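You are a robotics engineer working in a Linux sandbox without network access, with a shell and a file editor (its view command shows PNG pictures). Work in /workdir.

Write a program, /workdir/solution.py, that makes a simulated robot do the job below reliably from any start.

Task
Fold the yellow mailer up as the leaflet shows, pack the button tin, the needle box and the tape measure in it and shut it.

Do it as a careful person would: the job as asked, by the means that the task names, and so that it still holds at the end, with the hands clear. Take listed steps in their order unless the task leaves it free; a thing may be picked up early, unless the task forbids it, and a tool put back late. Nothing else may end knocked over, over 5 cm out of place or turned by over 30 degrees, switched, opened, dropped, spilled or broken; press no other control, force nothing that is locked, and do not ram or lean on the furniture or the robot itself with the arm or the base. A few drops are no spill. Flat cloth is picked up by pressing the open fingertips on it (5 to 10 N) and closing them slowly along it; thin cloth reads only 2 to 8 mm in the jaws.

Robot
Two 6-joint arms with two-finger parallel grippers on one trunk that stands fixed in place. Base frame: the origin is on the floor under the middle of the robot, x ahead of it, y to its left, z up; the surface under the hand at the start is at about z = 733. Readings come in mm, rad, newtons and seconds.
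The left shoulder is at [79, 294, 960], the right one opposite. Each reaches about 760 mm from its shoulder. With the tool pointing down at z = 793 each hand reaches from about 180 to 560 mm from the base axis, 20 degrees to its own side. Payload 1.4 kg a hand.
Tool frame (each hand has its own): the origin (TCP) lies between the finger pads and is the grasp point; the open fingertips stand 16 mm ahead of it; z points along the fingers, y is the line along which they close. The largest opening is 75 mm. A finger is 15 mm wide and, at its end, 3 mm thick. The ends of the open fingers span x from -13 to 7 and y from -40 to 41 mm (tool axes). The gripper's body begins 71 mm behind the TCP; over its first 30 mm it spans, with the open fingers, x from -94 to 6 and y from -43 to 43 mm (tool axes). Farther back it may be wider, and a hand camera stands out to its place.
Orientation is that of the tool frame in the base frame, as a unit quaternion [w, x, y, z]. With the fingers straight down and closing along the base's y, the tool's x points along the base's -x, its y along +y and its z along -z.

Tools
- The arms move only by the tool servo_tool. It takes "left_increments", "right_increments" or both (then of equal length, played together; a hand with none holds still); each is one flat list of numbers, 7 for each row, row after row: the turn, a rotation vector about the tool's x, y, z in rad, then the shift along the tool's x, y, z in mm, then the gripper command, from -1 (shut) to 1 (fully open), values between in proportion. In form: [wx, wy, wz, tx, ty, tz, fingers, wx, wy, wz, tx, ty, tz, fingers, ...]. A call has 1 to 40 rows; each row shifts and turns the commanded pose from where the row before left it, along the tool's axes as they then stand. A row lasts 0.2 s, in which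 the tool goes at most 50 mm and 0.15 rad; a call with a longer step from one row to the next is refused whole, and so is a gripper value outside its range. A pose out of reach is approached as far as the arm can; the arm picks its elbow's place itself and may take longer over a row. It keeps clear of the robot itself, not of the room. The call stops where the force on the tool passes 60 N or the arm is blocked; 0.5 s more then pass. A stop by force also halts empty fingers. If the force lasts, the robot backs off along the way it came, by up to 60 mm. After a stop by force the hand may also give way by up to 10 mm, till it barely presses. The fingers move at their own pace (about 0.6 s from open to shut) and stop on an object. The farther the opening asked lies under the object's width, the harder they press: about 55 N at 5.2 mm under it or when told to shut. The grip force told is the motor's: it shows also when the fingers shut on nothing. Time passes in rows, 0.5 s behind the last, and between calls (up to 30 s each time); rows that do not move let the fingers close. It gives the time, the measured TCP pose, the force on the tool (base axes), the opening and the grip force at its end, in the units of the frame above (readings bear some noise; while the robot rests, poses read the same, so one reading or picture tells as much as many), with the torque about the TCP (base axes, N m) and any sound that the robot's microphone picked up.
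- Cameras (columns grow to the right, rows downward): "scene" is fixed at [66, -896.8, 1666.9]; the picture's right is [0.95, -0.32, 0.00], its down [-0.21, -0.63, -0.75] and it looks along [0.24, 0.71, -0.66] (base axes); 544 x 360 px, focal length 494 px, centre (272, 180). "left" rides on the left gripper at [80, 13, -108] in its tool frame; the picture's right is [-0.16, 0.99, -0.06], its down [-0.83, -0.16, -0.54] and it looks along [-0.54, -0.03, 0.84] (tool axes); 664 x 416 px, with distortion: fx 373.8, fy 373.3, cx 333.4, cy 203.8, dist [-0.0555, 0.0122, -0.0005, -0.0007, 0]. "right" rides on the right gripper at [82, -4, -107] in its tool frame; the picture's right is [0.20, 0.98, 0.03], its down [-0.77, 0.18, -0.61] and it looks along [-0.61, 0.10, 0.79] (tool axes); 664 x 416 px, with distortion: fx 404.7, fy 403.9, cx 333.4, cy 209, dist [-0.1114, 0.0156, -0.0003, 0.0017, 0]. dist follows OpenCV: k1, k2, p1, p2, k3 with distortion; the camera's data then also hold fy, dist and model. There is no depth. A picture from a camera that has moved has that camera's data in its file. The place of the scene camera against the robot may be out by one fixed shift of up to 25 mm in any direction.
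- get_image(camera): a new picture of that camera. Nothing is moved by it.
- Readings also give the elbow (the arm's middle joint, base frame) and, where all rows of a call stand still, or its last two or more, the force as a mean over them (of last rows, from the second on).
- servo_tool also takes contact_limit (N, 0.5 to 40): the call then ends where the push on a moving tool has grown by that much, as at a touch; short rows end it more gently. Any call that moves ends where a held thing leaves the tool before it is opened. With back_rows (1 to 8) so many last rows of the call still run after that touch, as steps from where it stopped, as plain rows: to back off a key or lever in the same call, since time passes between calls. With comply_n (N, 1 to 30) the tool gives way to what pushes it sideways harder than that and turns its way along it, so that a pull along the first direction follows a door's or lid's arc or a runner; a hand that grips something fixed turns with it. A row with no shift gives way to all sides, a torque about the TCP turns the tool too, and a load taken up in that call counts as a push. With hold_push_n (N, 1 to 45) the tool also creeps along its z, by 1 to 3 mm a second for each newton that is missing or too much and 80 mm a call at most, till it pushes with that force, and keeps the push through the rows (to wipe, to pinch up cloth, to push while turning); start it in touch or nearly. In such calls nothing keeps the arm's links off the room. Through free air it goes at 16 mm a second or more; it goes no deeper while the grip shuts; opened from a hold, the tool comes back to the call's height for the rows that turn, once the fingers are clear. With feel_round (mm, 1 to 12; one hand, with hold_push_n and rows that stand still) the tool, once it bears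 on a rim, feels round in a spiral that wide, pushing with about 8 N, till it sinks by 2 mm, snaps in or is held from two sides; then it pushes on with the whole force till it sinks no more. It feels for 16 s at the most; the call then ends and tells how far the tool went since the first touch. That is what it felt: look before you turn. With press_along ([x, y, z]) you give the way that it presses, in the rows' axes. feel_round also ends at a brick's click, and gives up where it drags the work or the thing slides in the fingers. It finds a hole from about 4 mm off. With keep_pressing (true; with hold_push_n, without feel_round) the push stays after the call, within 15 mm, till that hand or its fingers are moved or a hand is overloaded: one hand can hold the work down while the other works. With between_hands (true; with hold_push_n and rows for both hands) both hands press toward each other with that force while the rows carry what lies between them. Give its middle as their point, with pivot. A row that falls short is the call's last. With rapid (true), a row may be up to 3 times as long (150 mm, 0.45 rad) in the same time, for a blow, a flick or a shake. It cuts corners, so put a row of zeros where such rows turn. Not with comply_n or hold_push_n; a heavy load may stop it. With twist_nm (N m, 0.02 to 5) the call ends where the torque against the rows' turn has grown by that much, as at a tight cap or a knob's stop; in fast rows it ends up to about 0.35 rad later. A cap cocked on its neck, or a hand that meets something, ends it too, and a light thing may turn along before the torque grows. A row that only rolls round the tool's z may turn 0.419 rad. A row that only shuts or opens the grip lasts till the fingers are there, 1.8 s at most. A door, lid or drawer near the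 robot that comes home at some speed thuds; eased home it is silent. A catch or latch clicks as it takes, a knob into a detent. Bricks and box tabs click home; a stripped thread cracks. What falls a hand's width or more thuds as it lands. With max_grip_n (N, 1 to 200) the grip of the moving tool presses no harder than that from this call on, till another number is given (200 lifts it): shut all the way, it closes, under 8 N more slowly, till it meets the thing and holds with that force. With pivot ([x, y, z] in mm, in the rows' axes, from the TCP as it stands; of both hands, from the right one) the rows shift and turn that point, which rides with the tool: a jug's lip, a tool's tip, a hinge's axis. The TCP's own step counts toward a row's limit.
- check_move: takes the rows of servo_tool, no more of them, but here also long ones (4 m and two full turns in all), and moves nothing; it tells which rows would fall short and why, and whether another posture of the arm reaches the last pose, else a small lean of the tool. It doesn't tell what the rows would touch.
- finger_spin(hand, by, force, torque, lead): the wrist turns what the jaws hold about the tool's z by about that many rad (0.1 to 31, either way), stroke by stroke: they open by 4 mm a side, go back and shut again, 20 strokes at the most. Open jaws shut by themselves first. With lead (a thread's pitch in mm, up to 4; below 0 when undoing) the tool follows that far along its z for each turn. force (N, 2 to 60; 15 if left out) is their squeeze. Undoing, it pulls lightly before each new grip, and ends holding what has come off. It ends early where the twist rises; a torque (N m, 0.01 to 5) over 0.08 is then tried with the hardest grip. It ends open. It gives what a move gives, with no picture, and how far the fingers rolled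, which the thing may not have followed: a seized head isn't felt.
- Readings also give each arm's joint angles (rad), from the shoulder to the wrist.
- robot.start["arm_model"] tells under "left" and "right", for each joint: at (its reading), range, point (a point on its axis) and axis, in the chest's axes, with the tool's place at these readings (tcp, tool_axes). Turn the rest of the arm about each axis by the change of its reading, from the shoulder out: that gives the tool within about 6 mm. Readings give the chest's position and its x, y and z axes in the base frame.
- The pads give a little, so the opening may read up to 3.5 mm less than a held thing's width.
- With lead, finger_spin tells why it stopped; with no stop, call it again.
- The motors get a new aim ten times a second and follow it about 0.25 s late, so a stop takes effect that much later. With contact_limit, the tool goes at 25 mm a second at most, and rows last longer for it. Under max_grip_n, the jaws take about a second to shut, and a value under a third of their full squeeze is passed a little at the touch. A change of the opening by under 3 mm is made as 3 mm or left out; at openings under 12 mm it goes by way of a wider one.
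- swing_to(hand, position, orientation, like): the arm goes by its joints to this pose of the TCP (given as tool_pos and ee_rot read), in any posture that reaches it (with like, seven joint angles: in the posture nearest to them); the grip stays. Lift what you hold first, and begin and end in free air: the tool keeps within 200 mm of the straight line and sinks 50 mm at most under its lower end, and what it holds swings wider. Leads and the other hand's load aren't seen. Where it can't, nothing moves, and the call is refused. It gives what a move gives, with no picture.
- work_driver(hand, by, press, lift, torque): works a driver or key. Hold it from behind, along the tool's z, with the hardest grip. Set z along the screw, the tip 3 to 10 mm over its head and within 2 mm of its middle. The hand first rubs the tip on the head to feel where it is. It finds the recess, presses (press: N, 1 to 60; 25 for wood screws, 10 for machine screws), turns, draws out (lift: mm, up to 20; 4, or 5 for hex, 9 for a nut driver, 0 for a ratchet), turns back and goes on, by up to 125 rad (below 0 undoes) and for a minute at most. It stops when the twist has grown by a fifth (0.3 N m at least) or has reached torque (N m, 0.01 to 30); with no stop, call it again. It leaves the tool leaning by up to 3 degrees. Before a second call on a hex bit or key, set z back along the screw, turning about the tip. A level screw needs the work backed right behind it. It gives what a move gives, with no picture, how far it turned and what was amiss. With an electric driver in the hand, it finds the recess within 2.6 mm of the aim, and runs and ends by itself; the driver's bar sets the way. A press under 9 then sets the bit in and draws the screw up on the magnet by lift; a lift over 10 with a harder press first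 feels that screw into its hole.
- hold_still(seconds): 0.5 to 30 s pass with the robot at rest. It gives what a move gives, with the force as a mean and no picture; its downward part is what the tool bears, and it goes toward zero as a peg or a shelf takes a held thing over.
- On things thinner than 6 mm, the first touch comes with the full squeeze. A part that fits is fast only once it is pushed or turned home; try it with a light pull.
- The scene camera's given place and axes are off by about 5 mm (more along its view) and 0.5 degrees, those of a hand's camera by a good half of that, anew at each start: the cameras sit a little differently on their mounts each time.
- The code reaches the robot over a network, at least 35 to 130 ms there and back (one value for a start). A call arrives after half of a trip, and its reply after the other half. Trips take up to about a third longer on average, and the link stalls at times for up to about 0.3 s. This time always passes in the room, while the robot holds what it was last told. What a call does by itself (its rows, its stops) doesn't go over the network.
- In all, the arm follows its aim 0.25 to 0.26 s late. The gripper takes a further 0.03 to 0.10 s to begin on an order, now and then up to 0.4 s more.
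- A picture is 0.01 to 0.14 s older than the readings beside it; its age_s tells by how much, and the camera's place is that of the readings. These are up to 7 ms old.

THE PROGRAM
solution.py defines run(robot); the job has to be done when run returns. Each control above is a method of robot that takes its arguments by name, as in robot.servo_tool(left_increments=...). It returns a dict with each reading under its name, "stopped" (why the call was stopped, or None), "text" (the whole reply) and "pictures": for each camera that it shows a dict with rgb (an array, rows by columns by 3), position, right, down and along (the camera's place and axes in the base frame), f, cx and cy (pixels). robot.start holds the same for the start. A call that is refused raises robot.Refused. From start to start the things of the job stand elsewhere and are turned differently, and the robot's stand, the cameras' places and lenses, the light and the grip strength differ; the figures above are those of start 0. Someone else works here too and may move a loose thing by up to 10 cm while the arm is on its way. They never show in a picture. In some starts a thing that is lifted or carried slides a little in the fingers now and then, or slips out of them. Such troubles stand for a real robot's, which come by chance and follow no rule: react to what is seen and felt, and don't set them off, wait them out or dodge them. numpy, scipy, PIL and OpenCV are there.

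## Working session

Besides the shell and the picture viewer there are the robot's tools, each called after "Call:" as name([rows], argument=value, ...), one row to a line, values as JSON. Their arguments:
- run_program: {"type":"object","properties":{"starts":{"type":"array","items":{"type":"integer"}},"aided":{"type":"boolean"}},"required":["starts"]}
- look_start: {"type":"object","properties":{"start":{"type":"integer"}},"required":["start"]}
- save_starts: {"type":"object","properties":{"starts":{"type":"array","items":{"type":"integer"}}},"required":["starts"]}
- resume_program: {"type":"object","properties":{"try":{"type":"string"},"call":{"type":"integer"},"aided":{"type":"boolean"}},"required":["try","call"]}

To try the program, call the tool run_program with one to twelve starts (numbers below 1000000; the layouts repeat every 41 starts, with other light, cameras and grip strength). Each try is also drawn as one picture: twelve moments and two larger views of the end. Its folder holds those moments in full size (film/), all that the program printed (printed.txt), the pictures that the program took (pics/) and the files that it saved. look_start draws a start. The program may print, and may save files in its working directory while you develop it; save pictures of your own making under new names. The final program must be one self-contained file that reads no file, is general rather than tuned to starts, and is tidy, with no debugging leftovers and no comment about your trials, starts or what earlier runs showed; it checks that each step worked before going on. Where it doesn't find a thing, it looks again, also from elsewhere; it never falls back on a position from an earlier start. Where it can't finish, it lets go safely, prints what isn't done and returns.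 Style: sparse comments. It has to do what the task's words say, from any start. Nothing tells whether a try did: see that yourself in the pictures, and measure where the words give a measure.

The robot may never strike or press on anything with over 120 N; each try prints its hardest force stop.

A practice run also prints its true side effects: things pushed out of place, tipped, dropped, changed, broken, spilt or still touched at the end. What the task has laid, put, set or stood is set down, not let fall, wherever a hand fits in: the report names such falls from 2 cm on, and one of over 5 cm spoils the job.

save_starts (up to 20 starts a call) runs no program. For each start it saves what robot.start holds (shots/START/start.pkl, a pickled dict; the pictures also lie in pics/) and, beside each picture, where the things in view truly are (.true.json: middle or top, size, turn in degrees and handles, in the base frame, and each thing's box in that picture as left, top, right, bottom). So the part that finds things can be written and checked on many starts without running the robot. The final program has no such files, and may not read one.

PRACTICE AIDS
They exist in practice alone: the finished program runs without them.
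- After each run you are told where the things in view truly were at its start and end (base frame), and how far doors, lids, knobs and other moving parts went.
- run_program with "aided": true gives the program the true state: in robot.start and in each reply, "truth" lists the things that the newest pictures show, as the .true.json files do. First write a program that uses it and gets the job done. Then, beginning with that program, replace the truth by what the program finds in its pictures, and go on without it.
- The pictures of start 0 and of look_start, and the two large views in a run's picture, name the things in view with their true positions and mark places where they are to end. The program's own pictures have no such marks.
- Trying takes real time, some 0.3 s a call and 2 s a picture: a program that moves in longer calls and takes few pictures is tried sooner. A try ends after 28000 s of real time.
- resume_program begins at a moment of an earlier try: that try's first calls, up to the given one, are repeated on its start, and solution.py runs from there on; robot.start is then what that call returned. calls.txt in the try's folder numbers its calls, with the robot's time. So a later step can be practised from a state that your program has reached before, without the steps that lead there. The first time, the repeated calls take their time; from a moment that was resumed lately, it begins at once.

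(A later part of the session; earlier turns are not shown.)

Call:
run_program(starts=[65,46,42,56,69,110,91,92,94,95,96,98], aided=true)

```text
start 65: the program ran to its end; ended at 1423 s after 876 calls; force stops 0; side effects: none; picture: runs/155_start65/film.png
truly, at the start (base frame, mm): yellow mailer middle [481.0, 20.0, 725.0], turned -135.0 degrees; button tin middle [678.0, 237.0, 736.0], turned 68.0 degrees; yellow mailer inside top [484.0, 17.0, 727.0], turned -135.0 degrees; needle box middle [512.0, 388.0, 734.0], turned 97.0 degrees; tape measure middle [700.0, -249.0, 733.0], turned 133.0 degrees; yellow mailer right inner wall middle [350.0, -114.0, 725.0], turned to 0.0 degrees (shut 90.0, open 0.0); yellow mailer right wall top middle [371.0, -92.0, 725.0], turned to 0.0 degrees (shut 90.0, open 0.0); yellow mailer right outer wall middle [393.0, -70.0, 725.0], turned to -0.0 degrees (shut 90.0, open 0.0); yellow mailer right front ear middle [336.0, -7.0, 725.0], turned to -0.0 degrees (shut 90.0, open 0.0); yellow mailer right back ear middle [457.0, -126.0, 725.0], turned to 0.0 degrees (shut 90.0, open 0.0); yellow mailer front wall middle [420.0, 80.0, 725.0], turned to 0.0 degrees (shut 90.0, open 0.0); yellow mailer back wall middle [543.0, -41.0, 725.0], turned to -0.0 degrees (shut 90.0, open 0.0); yellow mailer right lid wing middle [529.0, -178.0, 725.0], turned to 0.0 degrees (shut 90.0, open 0.0); yellow mailer lid middle [603.0, -101.0, 725.0], turned to -0.0 degrees (shut 90.0, open 0.0); yellow mailer left front ear middle [505.0, 166.0, 725.0], turned to -0.0 degrees (shut 90.0, open 0.0); yellow mailer left outer wall middle [570.0, 109.0, 725.0], turned to -0.0 degrees (shut 90.0, open 0.0)
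truly, at the end (base frame, mm): yellow mailer middle [393.0, -15.0, 725.0], turned -86.0 degrees; yellow mailer left wall top middle [386.0, 80.0, 780.0], turned to 93.5 degrees (shut 90.0, open 0.0); yellow mailer right wall top middle [400.0, -110.0, 780.0], turned to 92.7 degrees (shut 90.0, open 0.0); yellow mailer left outer wall middle [386.0, 83.0, 753.0], turned to 89.5 degrees (shut 90.0, open 0.0); yellow mailer left lid wing middle [386.0, 72.0, 758.0], turned to 88.9 degrees (shut 90.0, open 0.0); yellow mailer right outer wall middle [400.0, -113.0, 753.0], turned to 89.5 degrees (shut 90.0, open 0.0); yellow mailer right lid wing middle [399.0, -102.0, 758.0], turned to 88.9 degrees (shut 90.0, open 0.0); yellow mailer left inner wall middle [386.0, 76.0, 753.0], turned to 85.7 degrees (shut 90.0, open 0.0); yellow mailer right inner wall middle [400.0, -106.0, 753.0], turned to 86.6 degrees (shut 90.0, open 0.0); yellow mailer lid middle [393.0, -15.0, 778.0], turned to 91.1 degrees (shut 90.0, open 0.0); yellow mailer front wall middle [334.0, -19.0, 753.0], turned to 89.2 degrees (shut 90.0, open 0.0); yellow mailer tuck flap middle [337.0, -19.0, 752.0], turned to 88.5 degrees (shut 90.0, open 0.0); yellow mailer back wall middle [451.0, -10.0, 753.0], turned to 91.2 degrees (shut 90.0, open 0.0)
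truly, parts that move: yellow mailer right inner wall turns from 90 (shut) to 0 (open) degrees: 0 at the start, 0 to 109 on the way, 86.6 at the end; yellow mailer right wall top turns from 90 (shut) to 0 (open) degrees: 0 at the start, 0 to 99.3 on the way, 92.7 at the end; yellow mailer right outer wall turns from 90 (shut) to 0 (open) degrees: -0 at the start, -0 to 90.6 on the way, 89.5 at the end; yellow mailer right front ear turns from 90 (shut) to 0 (open) degrees: -0 at the start, -27.9 to 156.7 on the way, 89.5 at the end; yellow mailer right back ear turns from 90 (shut) to 0 (open) degrees: 0 at the start, 0 to 155.2 on the way, 89.5 at the end; yellow mailer front wall turns from 90 (shut) to 0 (open) degrees: 0 at the start, 0 to 146.6 on the way, 89.2 at the end; yellow mailer back wall turns from 90 (shut) to 0 (open) degrees: -0 at the start, -0 to 91.4 on the way, 91.2 at the end; yellow mailer right lid wing turns from 90 (shut) to 0 (open) degrees: 0 at the start, 0 to 149.8 on the way, 88.9 at the end

start 46: the program ran to its end; ended at 1454 s after 948 calls; force stops 0; side effects: none; picture: runs/155_start46/film.png
truly, at the start (base frame, mm): yellow mailer middle [391.0, -244.0, 727.0], turned 21.0 degrees; button tin middle [266.0, 150.0, 737.0], turned 96.0 degrees; yellow mailer inside top [389.0, -241.0, 728.0], turned 21.0 degrees; needle box middle [343.0, 86.0, 735.0], turned 140.0 degrees; tape measure middle [327.0, -454.0, 735.0], turned 141.0 degrees; yellow mailer tuck flap middle [300.0, -9.0, 727.0], turned to -0.0 degrees (shut 90.0, open 0.0); yellow mailer left front ear middle [309.0, -368.0, 727.0], turned to -0.0 degrees (shut 90.0, open 0.0); yellow mailer front wall middle [422.0, -325.0, 727.0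], turned to 0.0 degrees (shut 90.0, open 0.0); yellow mailer lid middle [329.0, -84.0, 727.0], turned to -0.0 degrees (shut 90.0, open 0.0); yellow mailer left lid wing middle [228.0, -122.0, 727.0], turned to 0.0 degrees (shut 90.0, open 0.0); yellow mailer left outer wall middle [273.0, -290.0, 727.0], turned to -0.0 degrees (shut 90.0, open 0.0); yellow mailer left wall top middle [244.0, -301.0, 727.0], turned to 0.0 degrees (shut 90.0, open 0.0); yellow mailer left inner wall middle [216.0, -312.0, 727.0], turned to 0.0 degrees (shut 90.0, open 0.0); yellow mailer right lid wing middle [428.0, -44.0, 727.0], turned to 0.0 degrees (shut 90.0, open 0.0); yellow mailer back wall middle [359.0, -164.0, 727.0], turned to -0.0 degrees (shut 90.0, open 0.0); yellow mailer left back ear middle [247.0, -209.0, 727.0], turned to 0.0 degrees (shut 90.0, open 0.0)
truly, at the end (base frame, mm): yellow mailer middle [401.0, 7.0, 727.0], turned -86.0 degrees; yellow mailer left wall top middle [394.0, 101.0, 782.0], turned to 92.9 degrees (shut 90.0, open 0.0); yellow mailer right wall top middle [409.0, -88.0, 782.0], turned to 92.0 degrees (shut 90.0, open 0.0); yellow mailer left outer wall middle [394.0, 105.0, 755.0], turned to 89.5 degrees (shut 90.0, open 0.0); yellow mailer right outer wall middle [409.0, -92.0, 755.0], turned to 89.5 degrees (shut 90.0, open 0.0); yellow mailer right lid wing middle [408.0, -81.0, 759.0], turned to 88.9 degrees (shut 90.0, open 0.0); yellow mailer left lid wing middle [395.0, 94.0, 759.0], turned to 88.9 degrees (shut 90.0, open 0.0); yellow mailer right inner wall middle [408.0, -85.0, 755.0], turned to 87.2 degrees (shut 90.0, open 0.0); yellow mailer left inner wall middle [394.0, 98.0, 755.0], turned to 86.3 degrees (shut 90.0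, open 0.0); yellow mailer lid middle [402.0, 7.0, 780.0], turned to 91.4 degrees (shut 90.0, open 0.0); yellow mailer front wall middle [342.0, 2.0, 754.0], turned to 89.4 degrees (shut 90.0, open 0.0); yellow mailer tuck flap middle [345.0, 2.0, 753.0], turned to 88.1 degrees (shut 90.0, open 0.0); yellow mailer back wall middle [460.0, 11.0, 755.0], turned to 90.9 degrees (shut 90.0, open 0.0); leaflet middle [741.0, -47.0, 858.0], turned -88.0 degrees
truly, parts that move: yellow mailer tuck flap turns from 90 (shut) to 0 (open) degrees: -0 at the start, -0.2 to 110.7 on the way, 88.1 at the end; yellow mailer left front ear turns from 90 (shut) to 0 (open) degrees: -0 at the start, -25.9 to 164.4 on the way, 89.5 at the end; yellow mailer front wall turns from 90 (shut) to 0 (open) degrees: 0 at the start, 0 to 145.5 on the way, 89.4 at the end; yellow mailer lid turns from 90 (shut) to 0 (open) degrees: -0 at the start, -3.6 to 91.4 on the way, 91.4 at the end; yellow mailer left lid wing turns from 90 (shut) to 0 (open) degrees: 0 at the start, -0.1 to 148.3 on the way, 88.9 at the end; yellow mailer left outer wall turns from 90 (shut) to 0 (open) degrees: -0 at the start, -0 to 90.6 on the way, 89.5 at the end; yellow mailer left wall top turns from 90 (shut) to 0 (open) degrees: 0 at the start, 0 to 99.1 on the way, 92.9 at the end; yellow mailer left inner wall turns from 90 (shut) to 0 (open) degrees: 0 at the start, 0 to 108 on the way, 86.3 at the end

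start 42: the program ran to its end; ended at 1486 s after 945 calls; force stops 0; side effects: none; picture: runs/155_start42/film.png
truly, at the start (base frame, mm): yellow mailer middle [433.0, 0.0, 728.0], turned -83.0 degrees; button tin middle [448.0, 339.0, 739.0], turned -164.0 degrees; yellow mailer inside top [437.0, 1.0, 730.0], turned -83.0 degrees; needle box middle [546.0, 213.0, 738.0], turned 33.0 degrees; tape measure middle [559.0, -429.0, 736.0], turned 149.0 degrees; yellow mailer left wall top middle [413.0, 156.0, 728.0], turned to 0.0 degrees (shut 90.0, open 0.0); yellow mailer left inner wall middle [410.0, 186.0, 728.0], turned to 0.0 degrees (shut 90.0, open 0.0); yellow mailer left front ear middle [333.0, 109.0, 728.0], turned to -0.0 degrees (shut 90.0, open 0.0); yellow mailer left outer wall middle [417.0, 125.0, 728.0], turned to -0.0 degrees (shut 90.0, open 0.0); yellow mailer left back ear middle [502.0, 131.0, 728.0], turned to 0.0 degrees (shut 90.0, open 0.0); yellow mailer front wall middle [348.0, -11.0, 728.0], turned to 0.0 degrees (shut 90.0, open 0.0); yellow mailer back wall middle [519.0, 11.0, 728.0], turned to -0.0 degrees (shut 90.0, open 0.0); yellow mailer right front ear middle [364.0, -130.0, 728.0], turned to -0.0 degrees (shut 90.0, open 0.0); yellow mailer left lid wing middle [591.0, 128.0, 728.0], turned to 0.0 degrees (shut 90.0, open 0.0); yellow mailer right outer wall middle [449.0, -125.0, 728.0], turned to -0.0 degrees (shut 90.0, open 0.0); yellow mailer lid middle [603.0, 22.0, 728.0], turned to -0.0 degrees (shut 90.0, open 0.0)
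truly, at the end (base frame, mm): yellow mailer middle [410.0, -9.0, 728.0], turned -85.0 degrees; yellow mailer left wall top middle [401.0, 86.0, 783.0], turned to 93.6 degrees (shut 90.0, open 0.0); yellow mailer right wall top middle [418.0, -103.0, 783.0], turned to 92.7 degrees (shut 90.0, open 0.0); yellow mailer left outer wall middle [400.0, 89.0, 756.0], turned to 89.5 degrees (shut 90.0, open 0.0); yellow mailer left inner wall middle [401.0, 82.0, 756.0], turned to 85.7 degrees (shut 90.0, open 0.0); yellow mailer right outer wall middle [419.0, -107.0, 756.0], turned to 89.5 degrees (shut 90.0, open 0.0); yellow mailer right lid wing middle [418.0, -96.0, 761.0], turned to 88.9 degrees (shut 90.0, open 0.0); yellow mailer right inner wall middle [418.0, -100.0, 756.0], turned to 86.6 degrees (shut 90.0, open 0.0); yellow mailer lid middle [410.0, -9.0, 781.0], turned to 91.3 degrees (shut 90.0, open 0.0); yellow mailer front wall middle [350.0, -14.0, 756.0], turned to 89.3 degrees (shut 90.0, open 0.0); yellow mailer tuck flap middle [354.0, -14.0, 755.0], turned to 88.2 degrees (shut 90.0, open 0.0); yellow mailer back wall middle [468.0, -3.0, 756.0], turned to 91.0 degrees (shut 90.0, open 0.0)
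truly, parts that move: yellow mailer left wall top turns from 90 (shut) to 0 (open) degrees: 0 at the start, 0 to 99.4 on the way, 93.6 at the end; yellow mailer left inner wall turns from 90 (shut) to 0 (open) degrees: 0 at the start, 0 to 109.3 on the way, 85.7 at the end; yellow mailer left front ear turns from 90 (shut) to 0 (open) degrees: -0 at the start, -28.6 to 155.4 on the way, 89.5 at the end; yellow mailer left outer wall turns from 90 (shut) to 0 (open) degrees: -0 at the start, -0 to 90.5 on the way, 89.5 at the end; yellow mailer left back ear turns from 90 (shut) to 0 (open) degrees: 0 at the start, 0 to 150.4 on the way, 89.5 at the end; yellow mailer front wall turns from 90 (shut) to 0 (open) degrees: 0 at the start, 0 to 147 on the way, 89.3 at the end; yellow mailer back wall turns from 90 (shut) to 0 (open) degrees: -0 at the start, -0 to 91.4 on the way, 91 at the end; yellow mailer right front ear turns from 90 (shut) to 0 (open) degrees: -0 at the start, -28.6 to 152.1 on the way, 89.5 at the end

start 56: the program ran to its end; ended at 1491 s after 931 calls; force stops 0; side effects: none; picture: runs/155_start56/film.png
truly, at the start (base frame, mm): yellow mailer middle [480.0, -60.0, 731.0], turned -39.0 degrees; button tin middle [432.0, 272.0, 741.0], turned -89.0 degrees; yellow mailer inside top [482.0, -56.0, 733.0], turned -39.0 degrees; needle box middle [445.0, 187.0, 739.0], turned -163.0 degrees; tape measure middle [501.0, -347.0, 740.0], turned 117.0 degrees; yellow mailer left inner wall middle [333.0, 57.0, 731.0], turned to 0.0 degrees (shut 90.0, open 0.0); yellow mailer left wall top middle [357.0, 38.0, 731.0], turned to 0.0 degrees (shut 90.0, open 0.0); yellow mailer left outer wall middle [381.0, 19.0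, 731.0], turned to -0.0 degrees (shut 90.0, open 0.0); yellow mailer left back ear middle [438.0, 82.0, 731.0], turned to 0.0 degrees (shut 90.0, open 0.0); yellow mailer left front ear middle [332.0, -51.0, 731.0], turned to -0.0 degrees (shut 90.0, open 0.0); yellow mailer left lid wing middle [504.0, 142.0, 731.0], turned to 0.0 degrees (shut 90.0, open 0.0); yellow mailer front wall middle [426.0, -127.0, 731.0], turned to 0.0 degrees (shut 90.0, open 0.0); yellow mailer back wall middle [534.0, 8.0, 731.0], turned to -0.0 degrees (shut 90.0, open 0.0); yellow mailer lid middle [587.0, 75.0, 731.0], turned to -0.0 degrees (shut 90.0, open 0.0); yellow mailer right front ear middle [521.0, -202.0, 731.0], turned to -0.0 degrees (shut 90.0, open 0.0); yellow mailer right outer wall middle [578.0, -138.0, 731.0], turned to -0.0 degrees (shut 90.0, open 0.0)
truly, at the end (base frame, mm): yellow mailer middle [400.0, 8.0, 731.0], turned -85.0 degrees; yellow mailer left wall top middle [392.0, 103.0, 786.0], turned to 92.7 degrees (shut 90.0, open 0.0); yellow mailer right wall top middle [408.0, -87.0, 786.0], turned to 92.7 degrees (shut 90.0, open 0.0); yellow mailer left outer wall middle [392.0, 106.0, 759.0], turned to 89.5 degrees (shut 90.0, open 0.0); yellow mailer right outer wall middle [408.0, -90.0, 759.0], turned to 89.5 degrees (shut 90.0, open 0.0); yellow mailer right lid wing middle [407.0, -79.0, 764.0], turned to 88.9 degrees (shut 90.0, open 0.0); yellow mailer left inner wall middle [392.0, 99.0, 759.0], turned to 86.6 degrees (shut 90.0, open 0.0); yellow mailer right inner wall middle [408.0, -83.0, 759.0], turned to 86.5 degrees (shut 90.0, open 0.0); yellow mailer lid middle [400.0, 8.0, 784.0], turned to 91.1 degrees (shut 90.0, open 0.0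); yellow mailer front wall middle [341.0, 3.0, 759.0], turned to 89.2 degrees (shut 90.0, open 0.0); yellow mailer back wall middle [458.0, 13.0, 759.0], turned to 91.2 degrees (shut 90.0, open 0.0)
truly, parts that move: yellow mailer left inner wall turns from 90 (shut) to 0 (open) degrees: 0 at the start, 0 to 107.9 on the way, 86.6 at the end; yellow mailer left wall top turns from 90 (shut) to 0 (open) degrees: 0 at the start, 0 to 99.6 on the way, 92.7 at the end; yellow mailer left outer wall turns from 90 (shut) to 0 (open) degrees: -0 at the start, -0 to 90.5 on the way, 89.5 at the end; yellow mailer left back ear turns from 90 (shut) to 0 (open) degrees: 0 at the start, 0 to 153.2 on the way, 89.5 at the end; yellow mailer left front ear turns from 90 (shut) to 0 (open) degrees: -0 at the start, -26.7 to 157.2 on the way, 89.5 at the end; yellow mailer left lid wing turns from 90 (shut) to 0 (open) degrees: 0 at the start, 0 to 148.1 on the way, 88.9 at the end; yellow mailer front wall turns from 90 (shut) to 0 (open) degrees: 0 at the start, 0 to 145.8 on the way, 89.2 at the end; yellow mailer back wall turns from 90 (shut) to 0 (open) degrees: -0 at the start, -0 to 91.4 on the way, 91.2 at the end

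start 69: the program ran to its end; ended at 547 s after 385 calls; force stops 0; side effects: none; picture: runs/155_start69/film.png
truly, at the start (base frame, mm): yellow mailer middle [414.0, -157.0, 725.0], turned -109.0 degrees; button tin middle [545.0, 186.0, 735.0], turned -90.0 degrees; yellow mailer inside top [418.0, -159.0, 727.0], turned -109.0 degrees; needle box middle [650.0, -39.0, 734.0], turned 59.0 degrees; tape measure middle [491.0, -437.0, 733.0], turned 72.0 degrees; yellow mailer right outer wall middle [374.0, -277.0, 725.0], turned to -0.0 degrees (shut 90.0, open 0.0); yellow mailer right wall top middle [364.0, -306.0, 725.0], turned to 0.0 degrees (shut 90.0, open 0.0); yellow mailer right back ear middle [456.0, -299.0, 725.0], turned to 0.0 degrees (shut 90.0, open 0.0); yellow mailer right inner wall middle [354.0, -335.0, 725.0], turned to 0.0 degrees (shut 90.0, open 0.0); yellow mailer left front ear middle [372.0, -16.0, 725.0], turned to -0.0 degrees (shut 90.0, open 0.0); yellow mailer right front ear middle [295.0, -245.0, 725.0], turned to -0.0 degrees (shut 90.0, open 0.0); yellow mailer back wall middle [496.0, -185.0, 725.0], turned to -0.0 degrees (shut 90.0, open 0.0); yellow mailer left inner wall middle [474.0, 20.0, 725.0], turned to 0.0 degrees (shut 90.0, open 0.0); yellow mailer left wall top middle [465.0, -9.0, 725.0], turned to 0.0 degrees (shut 90.0, open 0.0); yellow mailer front wall middle [333.0, -130.0, 725.0], turned to 0.0 degrees (shut 90.0, open 0.0); yellow mailer right lid wing middle [544.0, -314.0, 725.0], turned to 0.0 degrees (shut 90.0, open 0.0)
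truly, at the end (base frame, mm): yellow mailer middle [414.0, -157.0, 725.0], turned -109.0 degrees; yellow mailer inside top [418.0, -159.0, 727.0], turned -109.0 degrees; needle box middle [706.0, 40.0, 734.0], turned 59.0 degrees; tape measure middle [491.0, -437.0, 733.0], turned 72.0 degrees; yellow mailer right front ear middle [295.0, -245.0, 725.0], turned to -0.0 degrees (shut 90.0, open 0.0); yellow mailer front wall middle [333.0, -130.0, 725.0], turned to 0.0 degrees (shut 90.0, open 0.0); yellow mailer right outer wall middle [374.0, -277.0, 725.0], turned to -0.0 degrees (shut 90.0, open 0.0); yellow mailer right wall top middle [364.0, -306.0, 725.0], turned to 0.0 degrees (shut 90.0, open 0.0); yellow mailer right inner wall middle [354.0, -335.0, 725.0], turned to 0.0 degrees (shut 90.0, open 0.0); yellow mailer right back ear middle [456.0, -299.0, 725.0], turned to 0.0 degrees (shut 90.0, open 0.0); yellow mailer back wall middle [496.0, -185.0, 725.0], turned to -0.0 degrees (shut 90.0, open 0.0); yellow mailer left front ear middle [372.0, -16.0, 725.0], turned to -0.0 degrees (shut 90.0, open 0.0); yellow mailer left inner wall middle [474.0, 20.0, 725.0], turned to 0.0 degrees (shut 90.0, open 0.0); yellow mailer left outer wall middle [455.0, -38.0, 725.0], turned to -0.0 degrees (shut 90.0, open 0.0); yellow mailer left wall top middle [465.0, -9.0, 725.0], turned to 0.0 degrees (shut 90.0, open 0.0); yellow mailer right lid wing middle [544.0, -314.0, 725.0], turned to 0.0 degrees (shut 90.0, open 0.0)
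truly, parts that move: yellow mailer right outer wall turns from 90 (shut) to 0 (open) degrees: -0 at the start, -0 to -0 on the way, -0 at the end; yellow mailer right wall top turns from 90 (shut) to 0 (open) degrees: 0 at the start, 0 to 0 on the way, 0 at the end; yellow mailer right back ear turns from 90 (shut) to 0 (open) degrees: 0 at the start, 0 to 0 on the way, 0 at the end; yellow mailer right inner wall turns from 90 (shut) to 0 (open) degrees: 0 at the start, 0 to 0 on the way, 0 at the end; yellow mailer left front ear turns from 90 (shut) to 0 (open) degrees: -0 at the start, -0 to -0 on the way, -0 at the end; yellow mailer right front ear turns from 90 (shut) to 0 (open) degrees: -0 at the start, -0 to -0 on the way, -0 at the end; yellow mailer back wall turns from 90 (shut) to 0 (open) degrees: -0 at the start, -0 to -0 on the way, -0 at the end; yellow mailer left inner wall turns from 90 (shut) to 0 (open) degrees: 0 at the start, 0 to 0 on the way, 0 at the end

start 110: the program ran to its end; ended at 654 s after 497 calls; force stops 0; side effects: none; picture: runs/155_start110/film.png
truly, at the start (base frame, mm): yellow mailer middle [414.0, -157.0, 725.0], turned -109.0 degrees; button tin middle [545.0, 186.0, 735.0], turned -90.0 degrees; yellow mailer inside top [418.0, -159.0, 727.0], turned -109.0 degrees; needle box middle [650.0, -39.0, 734.0], turned 59.0 degrees; tape measure middle [491.0, -437.0, 733.0], turned 72.0 degrees; yellow mailer right outer wall middle [374.0, -277.0, 725.0], turned to -0.0 degrees (shut 90.0, open 0.0); yellow mailer right wall top middle [364.0, -306.0, 725.0], turned to 0.0 degrees (shut 90.0, open 0.0); yellow mailer right front ear middle [295.0, -245.0, 725.0], turned to -0.0 degrees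 (shut 90.0, open 0.0); yellow mailer right inner wall middle [354.0, -335.0, 725.0], turned to 0.0 degrees (shut 90.0, open 0.0); yellow mailer right back ear middle [456.0, -299.0, 725.0], turned to 0.0 degrees (shut 90.0, open 0.0); yellow mailer front wall middle [333.0, -130.0, 725.0], turned to 0.0 degrees (shut 90.0, open 0.0); yellow mailer back wall middle [496.0, -185.0, 725.0], turned to -0.0 degrees (shut 90.0, open 0.0); yellow mailer right lid wing middle [544.0, -314.0, 725.0], turned to 0.0 degrees (shut 90.0, open 0.0); yellow mailer lid middle [577.0, -212.0, 725.0], turned to -0.0 degrees (shut 90.0, open 0.0); yellow mailer left front ear middle [372.0, -16.0, 725.0], turned to -0.0 degrees (shut 90.0, open 0.0); yellow mailer left outer wall middle [455.0, -38.0, 725.0], turned to -0.0 degrees (shut 90.0, open 0.0)
truly, at the end (base frame, mm): yellow mailer middle [414.0, -157.0, 725.0], turned -109.0 degrees; button tin middle [389.0, 389.0, 735.0], turned -62.0 degrees; yellow mailer inside top [418.0, -159.0, 727.0], turned -109.0 degrees; needle box middle [695.0, -11.0, 734.0], turned 59.0 degrees; tape measure middle [491.0, -437.0, 733.0], turned 72.0 degrees; yellow mailer right front ear middle [295.0, -245.0, 725.0], turned to -0.0 degrees (shut 90.0, open 0.0); yellow mailer front wall middle [333.0, -130.0, 725.0], turned to 0.0 degrees (shut 90.0, open 0.0); yellow mailer right outer wall middle [374.0, -277.0, 725.0], turned to -0.0 degrees (shut 90.0, open 0.0); yellow mailer right wall top middle [364.0, -306.0, 725.0], turned to 0.0 degrees (shut 90.0, open 0.0); yellow mailer right inner wall middle [354.0, -335.0, 725.0], turned to 0.0 degrees (shut 90.0, open 0.0); yellow mailer right back ear middle [456.0, -299.0, 725.0],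 turned to 0.0 degrees (shut 90.0, open 0.0); yellow mailer back wall middle [496.0, -185.0, 725.0], turned to -0.0 degrees (shut 90.0, open 0.0); yellow mailer left front ear middle [372.0, -16.0, 725.0], turned to -0.0 degrees (shut 90.0, open 0.0); yellow mailer left inner wall middle [474.0, 20.0, 725.0], turned to 0.0 degrees (shut 90.0, open 0.0); yellow mailer left outer wall middle [455.0, -38.0, 725.0], turned to -0.0 degrees (shut 90.0, open 0.0); yellow mailer left wall top middle [465.0, -9.0, 725.0], turned to 0.0 degrees (shut 90.0, open 0.0)
truly, parts that move: yellow mailer right outer wall turns from 90 (shut) to 0 (open) degrees: -0 at the start, -0 to -0 on the way, -0 at the end; yellow mailer right wall top turns from 90 (shut) to 0 (open) degrees: 0 at the start, 0 to 0 on the way, 0 at the end; yellow mailer right front ear turns from 90 (shut) to 0 (open) degrees: -0 at the start, -0 to -0 on the way, -0 at the end; yellow mailer right inner wall turns from 90 (shut) to 0 (open) degrees: 0 at the start, 0 to 0 on the way, 0 at the end; yellow mailer right back ear turns from 90 (shut) to 0 (open) degrees: 0 at the start, 0 to 0 on the way, 0 at the end; yellow mailer front wall turns from 90 (shut) to 0 (open) degrees: 0 at the start, 0 to 0 on the way, 0 at the end; yellow mailer back wall turns from 90 (shut) to 0 (open) degrees: -0 at the start, -0 to -0 on the way, -0 at the end; yellow mailer right lid wing turns from 90 (shut) to 0 (open) degrees: 0 at the start, 0 to 0 on the way, 0 at the end

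start 91: the program ran to its end; ended at 1454 s after 931 calls; force stops 0; side effects: none; picture: runs/155_start91/film.png
truly, at the start (base frame, mm): yellow mailer middle [390.0, -36.0, 725.0], turned -81.0 degrees; button tin middle [422.0, 281.0, 736.0], turned -75.0 degrees; yellow mailer inside top [394.0, -35.0, 726.0], turned -81.0 degrees; needle box middle [299.0, 303.0, 733.0], turned -35.0 degrees; tape measure middle [499.0, -330.0, 734.0], turned -57.0 degrees; yellow mailer right front ear middle [325.0, -168.0, 725.0], turned to -0.0 degrees (shut 90.0, open 0.0); yellow mailer front wall middle [305.0, -49.0, 725.0], turned to 0.0 degrees (shut 90.0, open 0.0); yellow mailer right outer wall middle [410.0, -160.0, 725.0], turned to -0.0 degrees (shut 90.0, open 0.0); yellow mailer left front ear middle [287.0, 71.0, 725.0], turned to -0.0 degrees (shut 90.0, open 0.0); yellow mailer right wall top middle [415.0, -191.0, 725.0], turned to 0.0 degrees (shut 90.0, open 0.0); yellow mailer right inner wall middle [419.0, -220.0, 725.0], turned to 0.0 degrees (shut 90.0, open 0.0); yellow mailer left wall top middle [366.0, 119.0, 725.0], turned to 0.0 degrees (shut 90.0, open 0.0); yellow mailer left inner wall middle [361.0, 149.0, 725.0], turned to 0.0 degrees (shut 90.0, open 0.0); yellow mailer left outer wall middle [370.0, 89.0, 725.0], turned to -0.0 degrees (shut 90.0, open 0.0); yellow mailer right back ear middle [493.0, -142.0, 725.0], turned to 0.0 degrees (shut 90.0, open 0.0); yellow mailer back wall middle [476.0, -22.0, 725.0], turned to -0.0 degrees (shut 90.0, open 0.0)
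truly, at the end (base frame, mm): yellow mailer middle [411.0, 8.0, 725.0], turned -87.0 degrees; yellow mailer left wall top middle [406.0, 103.0, 780.0], turned to 92.6 degrees (shut 90.0, open 0.0); yellow mailer right wall top middle [416.0, -87.0, 780.0], turned to 92.6 degrees (shut 90.0, open 0.0); yellow mailer left outer wall middle [406.0, 106.0, 753.0], turned to 89.5 degrees (shut 90.0, open 0.0); yellow mailer left lid wing middle [406.0, 95.0, 758.0], turned to 88.9 degrees (shut 90.0, open 0.0); yellow mailer left inner wall middle [406.0, 99.0, 753.0], turned to 86.7 degrees (shut 90.0, open 0.0); yellow mailer right outer wall middle [416.0, -90.0, 753.0], turned to 89.5 degrees (shut 90.0, open 0.0); yellow mailer right lid wing middle [416.0, -79.0, 758.0], turned to 88.9 degrees (shut 90.0, open 0.0); yellow mailer right inner wall middle [416.0, -83.0, 753.0], turned to 86.6 degrees (shut 90.0, open 0.0); yellow mailer lid middle [411.0, 8.0, 778.0], turned to 91.1 degrees (shut 90.0, open 0.0); yellow mailer front wall middle [352.0, 5.0, 752.0], turned to 89.2 degrees (shut 90.0, open 0.0); yellow mailer tuck flap middle [355.0, 5.0, 751.0], turned to 88.5 degrees (shut 90.0, open 0.0); yellow mailer back wall middle [469.0, 11.0, 753.0], turned to 91.3 degrees (shut 90.0, open 0.0)
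truly, parts that move: yellow mailer right front ear turns from 90 (shut) to 0 (open) degrees: -0 at the start, -24.9 to 155.8 on the way, 89.5 at the end; yellow mailer front wall turns from 90 (shut) to 0 (open) degrees: 0 at the start, 0 to 145.2 on the way, 89.2 at the end; yellow mailer right outer wall turns from 90 (shut) to 0 (open) degrees: -0 at the start, -0 to 90.5 on the way, 89.5 at the end; yellow mailer left front ear turns from 90 (shut) to 0 (open) degrees: -0 at the start, -24.9 to 153.8 on the way, 89.5 at the end; yellow mailer right wall top turns from 90 (shut) to 0 (open) degrees: 0 at the start, 0 to 99.2 on the way, 92.6 at the end; yellow mailer right inner wall turns from 90 (shut) to 0 (open) degrees: 0 at the start, 0 to 109.2 on the way, 86.6 at the end; yellow mailer left wall top turns from 90 (shut) to 0 (open) degrees: 0 at the start, 0 to 99.7 on the way, 92.6 at the end; yellow mailer left inner wall turns from 90 (shut) to 0 (open) degrees: 0 at the start, 0 to 108.7 on the way, 86.7 at the end

start 92: the program ran to its end; ended at 1514 s after 994 calls; force stops 0; side effects: none; picture: runs/155_start92/film.png
truly, at the start (base frame, mm): yellow mailer middle [466.0, -28.0, 731.0], turned -158.0 degrees; button tin middle [292.0, 313.0, 742.0], turned -30.0 degrees; yellow mailer inside top [467.0, -31.0, 733.0], turned -158.0 degrees; needle box middle [324.0, -347.0, 740.0], turned 170.0 degrees; tape measure middle [477.0, 232.0, 738.0], turned 135.0 degrees; yellow mailer right wall top middle [320.0, -86.0, 731.0], turned to 0.0 degrees (shut 90.0, open 0.0); yellow mailer right inner wall middle [292.0, -97.0, 731.0], turned to 0.0 degrees (shut 90.0, open 0.0); yellow mailer right outer wall middle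 [348.0, -74.0, 731.0], turned to -0.0 degrees (shut 90.0, open 0.0); yellow mailer right back ear middle [385.0, -152.0, 731.0], turned to 0.0 degrees (shut 90.0, open 0.0); yellow mailer right front ear middle [322.0, 7.0, 731.0], turned to -0.0 degrees (shut 90.0, open 0.0); yellow mailer front wall middle [434.0, 52.0, 731.0], turned to 0.0 degrees (shut 90.0, open 0.0); yellow mailer right lid wing middle [430.0, -228.0, 731.0], turned to 0.0 degrees (shut 90.0, open 0.0); yellow mailer back wall middle [498.0, -108.0, 731.0], turned to -0.0 degrees (shut 90.0, open 0.0); yellow mailer left front ear middle [547.0, 96.0, 731.0], turned to -0.0 degrees (shut 90.0, open 0.0); yellow mailer lid middle [529.0, -187.0, 731.0], turned to -0.0 degrees (shut 90.0, open 0.0); yellow mailer left outer wall middle [583.0, 19.0, 731.0], turned to -0.0 degrees (shut 90.0, open 0.0)
truly, at the end (base frame, mm): yellow mailer middle [413.0, -4.0, 731.0], turned -84.0 degrees; yellow mailer right wall top middle [423.0, -99.0, 786.0], turned to 92.6 degrees (shut 90.0, open 0.0); yellow mailer left wall top middle [404.0, 91.0, 786.0], turned to 93.6 degrees (shut 90.0, open 0.0); yellow mailer right outer wall middle [423.0, -102.0, 759.0], turned to 89.5 degrees (shut 90.0, open 0.0); yellow mailer right lid wing middle [422.0, -91.0, 764.0], turned to 88.9 degrees (shut 90.0, open 0.0); yellow mailer left outer wall middle [403.0, 94.0, 759.0], turned to 89.5 degrees (shut 90.0, open 0.0); yellow mailer right inner wall middle [422.0, -95.0, 759.0], turned to 86.7 degrees (shut 90.0, open 0.0); yellow mailer left lid wing middle [404.0, 83.0, 764.0], turned to 88.9 degrees (shut 90.0, open 0.0); yellow mailer left inner wall middle [404.0, 87.0, 759.0], turned to 85.7 degrees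 (shut 90.0, open 0.0); yellow mailer lid middle [414.0, -4.0, 784.0], turned to 91.2 degrees (shut 90.0, open 0.0); yellow mailer front wall middle [354.0, -10.0, 758.0], turned to 89.2 degrees (shut 90.0, open 0.0); yellow mailer tuck flap middle [357.0, -10.0, 757.0], turned to 88.4 degrees (shut 90.0, open 0.0); yellow mailer back wall middle [471.0, 2.0, 759.0], turned to 91.2 degrees (shut 90.0, open 0.0)
truly, parts that move: yellow mailer right wall top turns from 90 (shut) to 0 (open) degrees: 0 at the start, 0 to 99.2 on the way, 92.6 at the end; yellow mailer right inner wall turns from 90 (shut) to 0 (open) degrees: 0 at the start, 0 to 109.6 on the way, 86.7 at the end; yellow mailer right outer wall turns from 90 (shut) to 0 (open) degrees: -0 at the start, -0 to 90.5 on the way, 89.5 at the end; yellow mailer right back ear turns from 90 (shut) to 0 (open) degrees: 0 at the start, 0 to 153.4 on the way, 89.5 at the end; yellow mailer right front ear turns from 90 (shut) to 0 (open) degrees: -0 at the start, -26.3 to 154.4 on the way, 89.5 at the end; yellow mailer front wall turns from 90 (shut) to 0 (open) degrees: 0 at the start, 0 to 145.7 on the way, 89.2 at the end; yellow mailer right lid wing turns from 90 (shut) to 0 (open) degrees: 0 at the start, 0 to 148.9 on the way, 88.9 at the end; yellow mailer back wall turns from 90 (shut) to 0 (open) degrees: -0 at the start, -0 to 91.4 on the way, 91.2 at the end

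start 94: the program ran to its end; ended at 1434 s after 951 calls; force stops 0; side effects: none; picture: runs/155_start94/film.png
truly, at the start (base frame, mm): yellow mailer middle [499.0, 86.0, 732.0], turned 155.0 degrees; button tin middle [461.0, -224.0, 742.0], turned 86.0 degrees; yellow mailer inside top [497.0, 83.0, 734.0], turned 155.0 degrees; needle box middle [349.0, 367.0, 741.0], turned -175.0 degrees; tape measure middle [507.0, 291.0, 740.0], turned 138.0 degrees; yellow mailer right lid wing middle [330.0, -26.0, 732.0], turned to 0.0 degrees (shut 90.0, open 0.0); yellow mailer right front ear middle [424.0, 214.0, 732.0], turned to -0.0 degrees (shut 90.0, open 0.0); yellow mailer right inner wall middle [329.0, 164.0, 732.0], turned to 0.0 degrees (shut 90.0, open 0.0); yellow mailer right wall top middle [356.0, 152.0, 732.0], turned to 0.0 degrees (shut 90.0, open 0.0); yellow mailer right outer wall middle [384.0, 139.0, 732.0], turned to -0.0 degrees (shut 90.0, open 0.0); yellow mailer right back ear middle [354.0, 59.0, 732.0], turned to 0.0 degrees (shut 90.0, open 0.0); yellow mailer lid middle [428.0, -70.0, 732.0], turned to -0.0 degrees (shut 90.0, open 0.0); yellow mailer tuck flap middle [394.0, -143.0, 732.0], turned to -0.0 degrees (shut 90.0, open 0.0); yellow mailer front wall middle [535.0, 165.0, 732.0], turned to 0.0 degrees (shut 90.0, open 0.0); yellow mailer back wall middle [463.0, 8.0, 732.0], turned to -0.0 degrees (shut 90.0, open 0.0); yellow mailer left lid wing middle [525.0, -115.0, 732.0], turned to 0.0 degrees (shut 90.0, open 0.0)
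truly, at the end (base frame, mm): yellow mailer middle [421.0, 1.0, 732.0], turned -87.0 degrees; yellow mailer left wall top middle [416.0, 96.0, 787.0], turned to 93.5 degrees (shut 90.0, open 0.0); yellow mailer right wall top middle [426.0, -94.0, 787.0], turned to 92.6 degrees (shut 90.0, open 0.0); yellow mailer left outer wall middle [415.0, 100.0, 760.0], turned to 89.5 degrees (shut 90.0, open 0.0); yellow mailer right outer wall middle [426.0, -97.0, 760.0], turned to 89.5 degrees (shut 90.0, open 0.0); yellow mailer right lid wing middle [426.0, -86.0, 765.0], turned to 89.8 degrees (shut 90.0, open 0.0); yellow mailer left lid wing middle [416.0, 88.0, 765.0], turned to 88.9 degrees (shut 90.0, open 0.0); yellow mailer right inner wall middle [426.0, -90.0, 760.0], turned to 86.6 degrees (shut 90.0, open 0.0); yellow mailer left inner wall middle [416.0, 92.0, 760.0], turned to 85.7 degrees (shut 90.0, open 0.0); yellow mailer lid middle [421.0, 1.0, 785.0], turned to 91.2 degrees (shut 90.0, open 0.0); yellow mailer front wall middle [362.0, -2.0, 759.0], turned to 89.3 degrees (shut 90.0, open 0.0); yellow mailer tuck flap middle [365.0, -2.0, 758.0], turned to 88.3 degrees (shut 90.0, open 0.0); yellow mailer back wall middle [479.0, 4.0, 760.0], turned to 91.1 degrees (shut 90.0, open 0.0)
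truly, parts that move: yellow mailer right lid wing turns from 90 (shut) to 0 (open) degrees: 0 at the start, 0 to 155 on the way, 89.8 at the end; yellow mailer right front ear turns from 90 (shut) to 0 (open) degrees: -0 at the start, -27.9 to 152.8 on the way, 89.5 at the end; yellow mailer right inner wall turns from 90 (shut) to 0 (open) degrees: 0 at the start, 0 to 98.7 on the way, 86.6 at the end; yellow mailer right wall top turns from 90 (shut) to 0 (open) degrees: 0 at the start, 0 to 99.8 on the way, 92.6 at the end; yellow mailer right outer wall turns from 90 (shut) to 0 (open) degrees: -0 at the start, -0 to 90.5 on the way, 89.5 at the end; yellow mailer right back ear turns from 90 (shut) to 0 (open) degrees: 0 at the start, 0 to 153.5 on the way, 89.5 at the end; yellow mailer lid turns from 90 (shut) to 0 (open) degrees: -0 at the start, -3.2 to 91.2 on the way, 91.2 at the end; yellow mailer tuck flap turns from 90 (shut) to 0 (open) degrees: -0 at the start, -1.1 to 113.5 on the way, 88.3 at the end

start 95: the program ran to its end; ended at 1481 s after 959 calls; force stops 0; side effects: none; picture: runs/155_start95/film.png
truly, at the start (base frame, mm): yellow mailer middle [421.0, -17.0, 739.0], turned -89.0 degrees; button tin middle [678.0, -290.0, 748.0], turned -78.0 degrees; yellow mailer inside top [425.0, -17.0, 740.0], turned -89.0 degrees; needle box middle [534.0, 245.0, 747.0], turned -121.0 degrees; tape measure middle [425.0, 371.0, 747.0], turned 58.0 degrees; yellow mailer front wall middle [335.0, -20.0, 739.0], turned to 0.0 degrees (shut 90.0, open 0.0); yellow mailer right front ear middle [339.0, -140.0, 739.0], turned to -0.0 degrees (shut 90.0, open 0.0); yellow mailer right outer wall middle [425.0, -143.0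, 739.0], turned to -0.0 degrees (shut 90.0, open 0.0); yellow mailer right wall top middle [425.0, -174.0, 739.0], turned to 0.0 degrees (shut 90.0, open 0.0); yellow mailer left front ear middle [333.0, 101.0, 739.0], turned to -0.0 degrees (shut 90.0, open 0.0); yellow mailer right inner wall middle [426.0, -204.0, 739.0], turned to 0.0 degrees (shut 90.0, open 0.0); yellow mailer back wall middle [508.0, -15.0, 739.0], turned to -0.0 degrees (shut 90.0, open 0.0); yellow mailer left outer wall middle [418.0, 109.0, 739.0], turned to -0.0 degrees (shut 90.0, open 0.0); yellow mailer right back ear middle [510.0, -136.0, 739.0], turned to 0.0 degrees (shut 90.0, open 0.0); yellow mailer left wall top middle [417.0, 139.0, 739.0], turned to 0.0 degrees (shut 90.0, open 0.0); yellow mailer left back ear middle [503.0, 106.0, 739.0], turned to 0.0 degrees (shut 90.0, open 0.0)
truly, at the end (base frame, mm): yellow mailer middle [407.0, -4.0, 739.0], turned -91.0 degrees; yellow mailer right wall top middle [406.0, -99.0, 794.0], turned to 92.6 degrees (shut 90.0, open 0.0); yellow mailer left wall top middle [408.0, 92.0, 794.0], turned to 93.6 degrees (shut 90.0, open 0.0); yellow mailer right outer wall middle [406.0, -102.0, 766.0], turned to 89.5 degrees (shut 90.0, open 0.0); yellow mailer right lid wing middle [406.0, -91.0, 771.0], turned to 88.9 degrees (shut 90.0, open 0.0); yellow mailer left outer wall middle [408.0, 95.0, 766.0], turned to 89.5 degrees (shut 90.0, open 0.0); yellow mailer right inner wall middle [406.0, -95.0, 766.0], turned to 86.7 degrees (shut 90.0, open 0.0); yellow mailer left lid wing middle [408.0, 84.0, 771.0], turned to 88.9 degrees (shut 90.0, open 0.0); yellow mailer left inner wall middle [408.0, 88.0, 766.0], turned to 85.6 degrees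 (shut 90.0, open 0.0); yellow mailer lid middle [408.0, -4.0, 791.0], turned to 91.2 degrees (shut 90.0, open 0.0); yellow mailer front wall middle [348.0, -3.0, 766.0], turned to 89.3 degrees (shut 90.0, open 0.0); yellow mailer tuck flap middle [351.0, -3.0, 765.0], turned to 88.3 degrees (shut 90.0, open 0.0); yellow mailer back wall middle [466.0, -4.0, 766.0], turned to 91.1 degrees (shut 90.0, open 0.0)
truly, parts that move: yellow mailer front wall turns from 90 (shut) to 0 (open) degrees: 0 at the start, 0 to 145.8 on the way, 89.3 at the end; yellow mailer right front ear turns from 90 (shut) to 0 (open) degrees: -0 at the start, -26.8 to 156 on the way, 89.5 at the end; yellow mailer right outer wall turns from 90 (shut) to 0 (open) degrees: -0 at the start, -0 to 90.8 on the way, 89.5 at the end; yellow mailer right wall top turns from 90 (shut) to 0 (open) degrees: 0 at the start, 0 to 99.7 on the way, 92.6 at the end; yellow mailer left front ear turns from 90 (shut) to 0 (open) degrees: -0 at the start, -26.8 to 152.3 on the way, 89.5 at the end; yellow mailer right inner wall turns from 90 (shut) to 0 (open) degrees: 0 at the start, 0 to 109.6 on the way, 86.7 at the end; yellow mailer back wall turns from 90 (shut) to 0 (open) degrees: -0 at the start, -0 to 91.4 on the way, 91.1 at the end; yellow mailer left outer wall turns from 90 (shut) to 0 (open) degrees: -0 at the start, -0 to 90.5 on the way, 89.5 at the end

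start 96: the program ran to its end; ended at 1322 s after 870 calls; force stops 0; side effects: none; picture: runs/155_start96/film.png
truly, at the start (base frame, mm): yellow mailer middle [377.0, -113.0, 728.0], turned -62.0 degrees; button tin middle [341.0, 353.0, 738.0], turned 83.0 degrees; yellow mailer inside top [380.0, -111.0, 729.0], turned -62.0 degrees; needle box middle [455.0, -392.0, 736.0], turned -46.0 degrees; tape measure middle [304.0, 159.0, 736.0], turned -10.0 degrees; yellow mailer front wall middle [301.0, -153.0, 728.0], turned to 0.0 degrees (shut 90.0, open 0.0); yellow mailer left inner wall middle [288.0, 52.0, 728.0], turned to 0.0 degrees (shut 90.0, open 0.0); yellow mailer left wall top middle [303.0, 26.0, 728.0], turned to 0.0 degrees (shut 90.0, open 0.0); yellow mailer left front ear middle [244.0, -46.0, 728.0], turned to -0.0 degrees (shut 90.0, open 0.0); yellow mailer left outer wall middle [317.0, -2.0, 728.0], turned to -0.0 degrees (shut 90.0, open 0.0); yellow mailer right front ear middle [359.0, -260.0, 728.0], turned to -0.0 degrees (shut 90.0, open 0.0); yellow mailer left back ear middle [395.0, 34.0, 728.0], turned to 0.0 degrees (shut 90.0, open 0.0); yellow mailer right outer wall middle [436.0, -224.0, 728.0], turned to -0.0 degrees (shut 90.0, open 0.0); yellow mailer back wall middle [453.0, -72.0, 728.0], turned to -0.0 degrees (shut 90.0, open 0.0); yellow mailer right wall top middle [451.0, -251.0, 728.0], turned to 0.0 degrees (shut 90.0, open 0.0); yellow mailer right back ear middle [509.0, -179.0, 728.0], turned to 0.0 degrees (shut 90.0, open 0.0)
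truly, at the end (base frame, mm): yellow mailer middle [399.0, -10.0, 728.0], turned -88.0 degrees; yellow mailer left wall top middle [397.0, 86.0, 783.0], turned to 93.8 degrees (shut 90.0, open 0.0); yellow mailer right wall top middle [402.0, -105.0, 783.0], turned to 92.6 degrees (shut 90.0, open 0.0); yellow mailer left outer wall middle [397.0, 89.0, 756.0], turned to 89.5 degrees (shut 90.0, open 0.0); yellow mailer right outer wall middle [402.0, -108.0, 756.0], turned to 89.5 degrees (shut 90.0, open 0.0); yellow mailer left lid wing middle [397.0, 78.0, 760.0], turned to 88.9 degrees (shut 90.0, open 0.0); yellow mailer right lid wing middle [402.0, -97.0, 760.0], turned to 88.9 degrees (shut 90.0, open 0.0); yellow mailer left inner wall middle [397.0, 82.0, 755.0], turned to 85.5 degrees (shut 90.0, open 0.0); yellow mailer right inner wall middle [402.0, -101.0, 755.0], turned to 86.7 degrees (shut 90.0, open 0.0); yellow mailer lid middle [400.0, -10.0, 780.0], turned to 91.3 degrees (shut 90.0, open 0.0); yellow mailer front wall middle [340.0, -11.0, 755.0], turned to 89.3 degrees (shut 90.0, open 0.0); yellow mailer back wall middle [458.0, -8.0, 755.0], turned to 91.0 degrees (shut 90.0, open 0.0)
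truly, parts that move: yellow mailer front wall turns from 90 (shut) to 0 (open) degrees: 0 at the start, 0 to 146.2 on the way, 89.3 at the end; yellow mailer left inner wall turns from 90 (shut) to 0 (open) degrees: 0 at the start, 0 to 98.7 on the way, 85.5 at the end; yellow mailer left wall top turns from 90 (shut) to 0 (open) degrees: 0 at the start, 0 to 99.6 on the way, 93.8 at the end; yellow mailer left front ear turns from 90 (shut) to 0 (open) degrees: -0 at the start, -27.9 to 153.4 on the way, 89.5 at the end; yellow mailer left outer wall turns from 90 (shut) to 0 (open) degrees: -0 at the start, -0 to 90.5 on the way, 89.5 at the end; yellow mailer right front ear turns from 90 (shut) to 0 (open) degrees: -0 at the start, -27.9 to 153 on the way, 89.5 at the end; yellow mailer left back ear turns from 90 (shut) to 0 (open) degrees: 0 at the start, 0 to 151.8 on the way, 89.5 at the end; yellow mailer right outer wall turns from 90 (shut) to 0 (open) degrees: -0 at the start, -0 to 90.5 on the way, 89.5 at the end

start 98: the program ran to its end; ended at 1592 s after 1027 calls; force stops 0; side effects: none; picture: runs/155_start98/film.png
truly, at the start (base frame, mm): yellow mailer middle [401.0, 119.0, 726.0], turned -173.0 degrees; button tin middle [295.0, -216.0, 737.0], turned 38.0 degrees; yellow mailer inside top [402.0, 115.0, 728.0], turned -173.0 degrees; needle box middle [409.0, 359.0, 735.0], turned -145.0 degrees; tape measure middle [287.0, 324.0, 734.0], turned 53.0 degrees; yellow mailer right lid wing middle [317.0, -66.0, 726.0], turned to 0.0 degrees (shut 90.0, open 0.0); yellow mailer right back ear middle [292.0, 19.0, 726.0], turned to 0.0 degrees (shut 90.0, open 0.0); yellow mailer right wall top middle [245.0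, 99.0, 726.0], turned to 0.0 degrees (shut 90.0, open 0.0); yellow mailer right outer wall middle [276.0, 103.0, 726.0], turned to -0.0 degrees (shut 90.0, open 0.0); yellow mailer lid middle [423.0, -51.0, 726.0], turned to -0.0 degrees (shut 90.0, open 0.0); yellow mailer right inner wall middle [215.0, 95.0, 726.0], turned to 0.0 degrees (shut 90.0, open 0.0); yellow mailer back wall middle [412.0, 33.0, 726.0], turned to -0.0 degrees (shut 90.0, open 0.0); yellow mailer tuck flap middle [434.0, -132.0, 726.0], turned to -0.0 degrees (shut 90.0, open 0.0); yellow mailer right front ear middle [270.0, 188.0, 726.0], turned to -0.0 degrees (shut 90.0, open 0.0); yellow mailer front wall middle [390.0, 204.0, 726.0], turned to 0.0 degrees (shut 90.0, open 0.0); yellow mailer left lid wing middle [530.0, -39.0, 726.0], turned to 0.0 degrees (shut 90.0, open 0.0)
truly, at the end (base frame, mm): yellow mailer middle [409.0, -8.0, 726.0], turned -87.0 degrees; yellow mailer left wall top middle [403.0, 87.0, 781.0], turned to 93.6 degrees (shut 90.0, open 0.0); yellow mailer right wall top middle [415.0, -103.0, 781.0], turned to 92.6 degrees (shut 90.0, open 0.0); yellow mailer left outer wall middle [403.0, 90.0, 754.0], turned to 89.5 degrees (shut 90.0, open 0.0); yellow mailer left lid wing middle [404.0, 79.0, 759.0], turned to 88.9 degrees (shut 90.0, open 0.0); yellow mailer right outer wall middle [415.0, -106.0, 754.0], turned to 89.5 degrees (shut 90.0, open 0.0); yellow mailer left inner wall middle [404.0, 83.0, 754.0], turned to 85.6 degrees (shut 90.0, open 0.0); yellow mailer right lid wing middle [414.0, -95.0, 759.0], turned to 88.9 degrees (shut 90.0, open 0.0); yellow mailer right inner wall middle [415.0, -99.0, 754.0], turned to 86.7 degrees (shut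 90.0, open 0.0); yellow mailer lid middle [409.0, -8.0, 779.0], turned to 91.0 degrees (shut 90.0, open 0.0); yellow mailer front wall middle [350.0, -12.0, 754.0], turned to 89.2 degrees (shut 90.0, open 0.0); yellow mailer tuck flap middle [353.0, -11.0, 753.0], turned to 88.5 degrees (shut 90.0, open 0.0); yellow mailer back wall middle [467.0, -4.0, 754.0], turned to 91.3 degrees (shut 90.0, open 0.0); leaflet middle [755.0, 65.0, 858.0], turned -85.0 degrees
truly, parts that move: yellow mailer right lid wing turns from 90 (shut) to 0 (open) degrees: 0 at the start, 0 to 150.6 on the way, 88.9 at the end; yellow mailer right back ear turns from 90 (shut) to 0 (open) degrees: 0 at the start, 0 to 150.1 on the way, 89.5 at the end; yellow mailer right wall top turns from 90 (shut) to 0 (open) degrees: 0 at the start, 0 to 99.5 on the way, 92.6 at the end; yellow mailer right outer wall turns from 90 (shut) to 0 (open) degrees: -0 at the start, -0 to 90.6 on the way, 89.5 at the end; yellow mailer lid turns from 90 (shut) to 0 (open) degrees: -0 at the start, -3 to 91 on the way, 91 at the end; yellow mailer right inner wall turns from 90 (shut) to 0 (open) degrees: 0 at the start, 0 to 109.2 on the way, 86.7 at the end; yellow mailer back wall turns from 90 (shut) to 0 (open) degrees: -0 at the start, -0 to 91.4 on the way, 91.3 at the end; yellow mailer tuck flap turns from 90 (shut) to 0 (open) degrees: -0 at the start, -0.7 to 118.3 on the way, 88.5 at the end
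```

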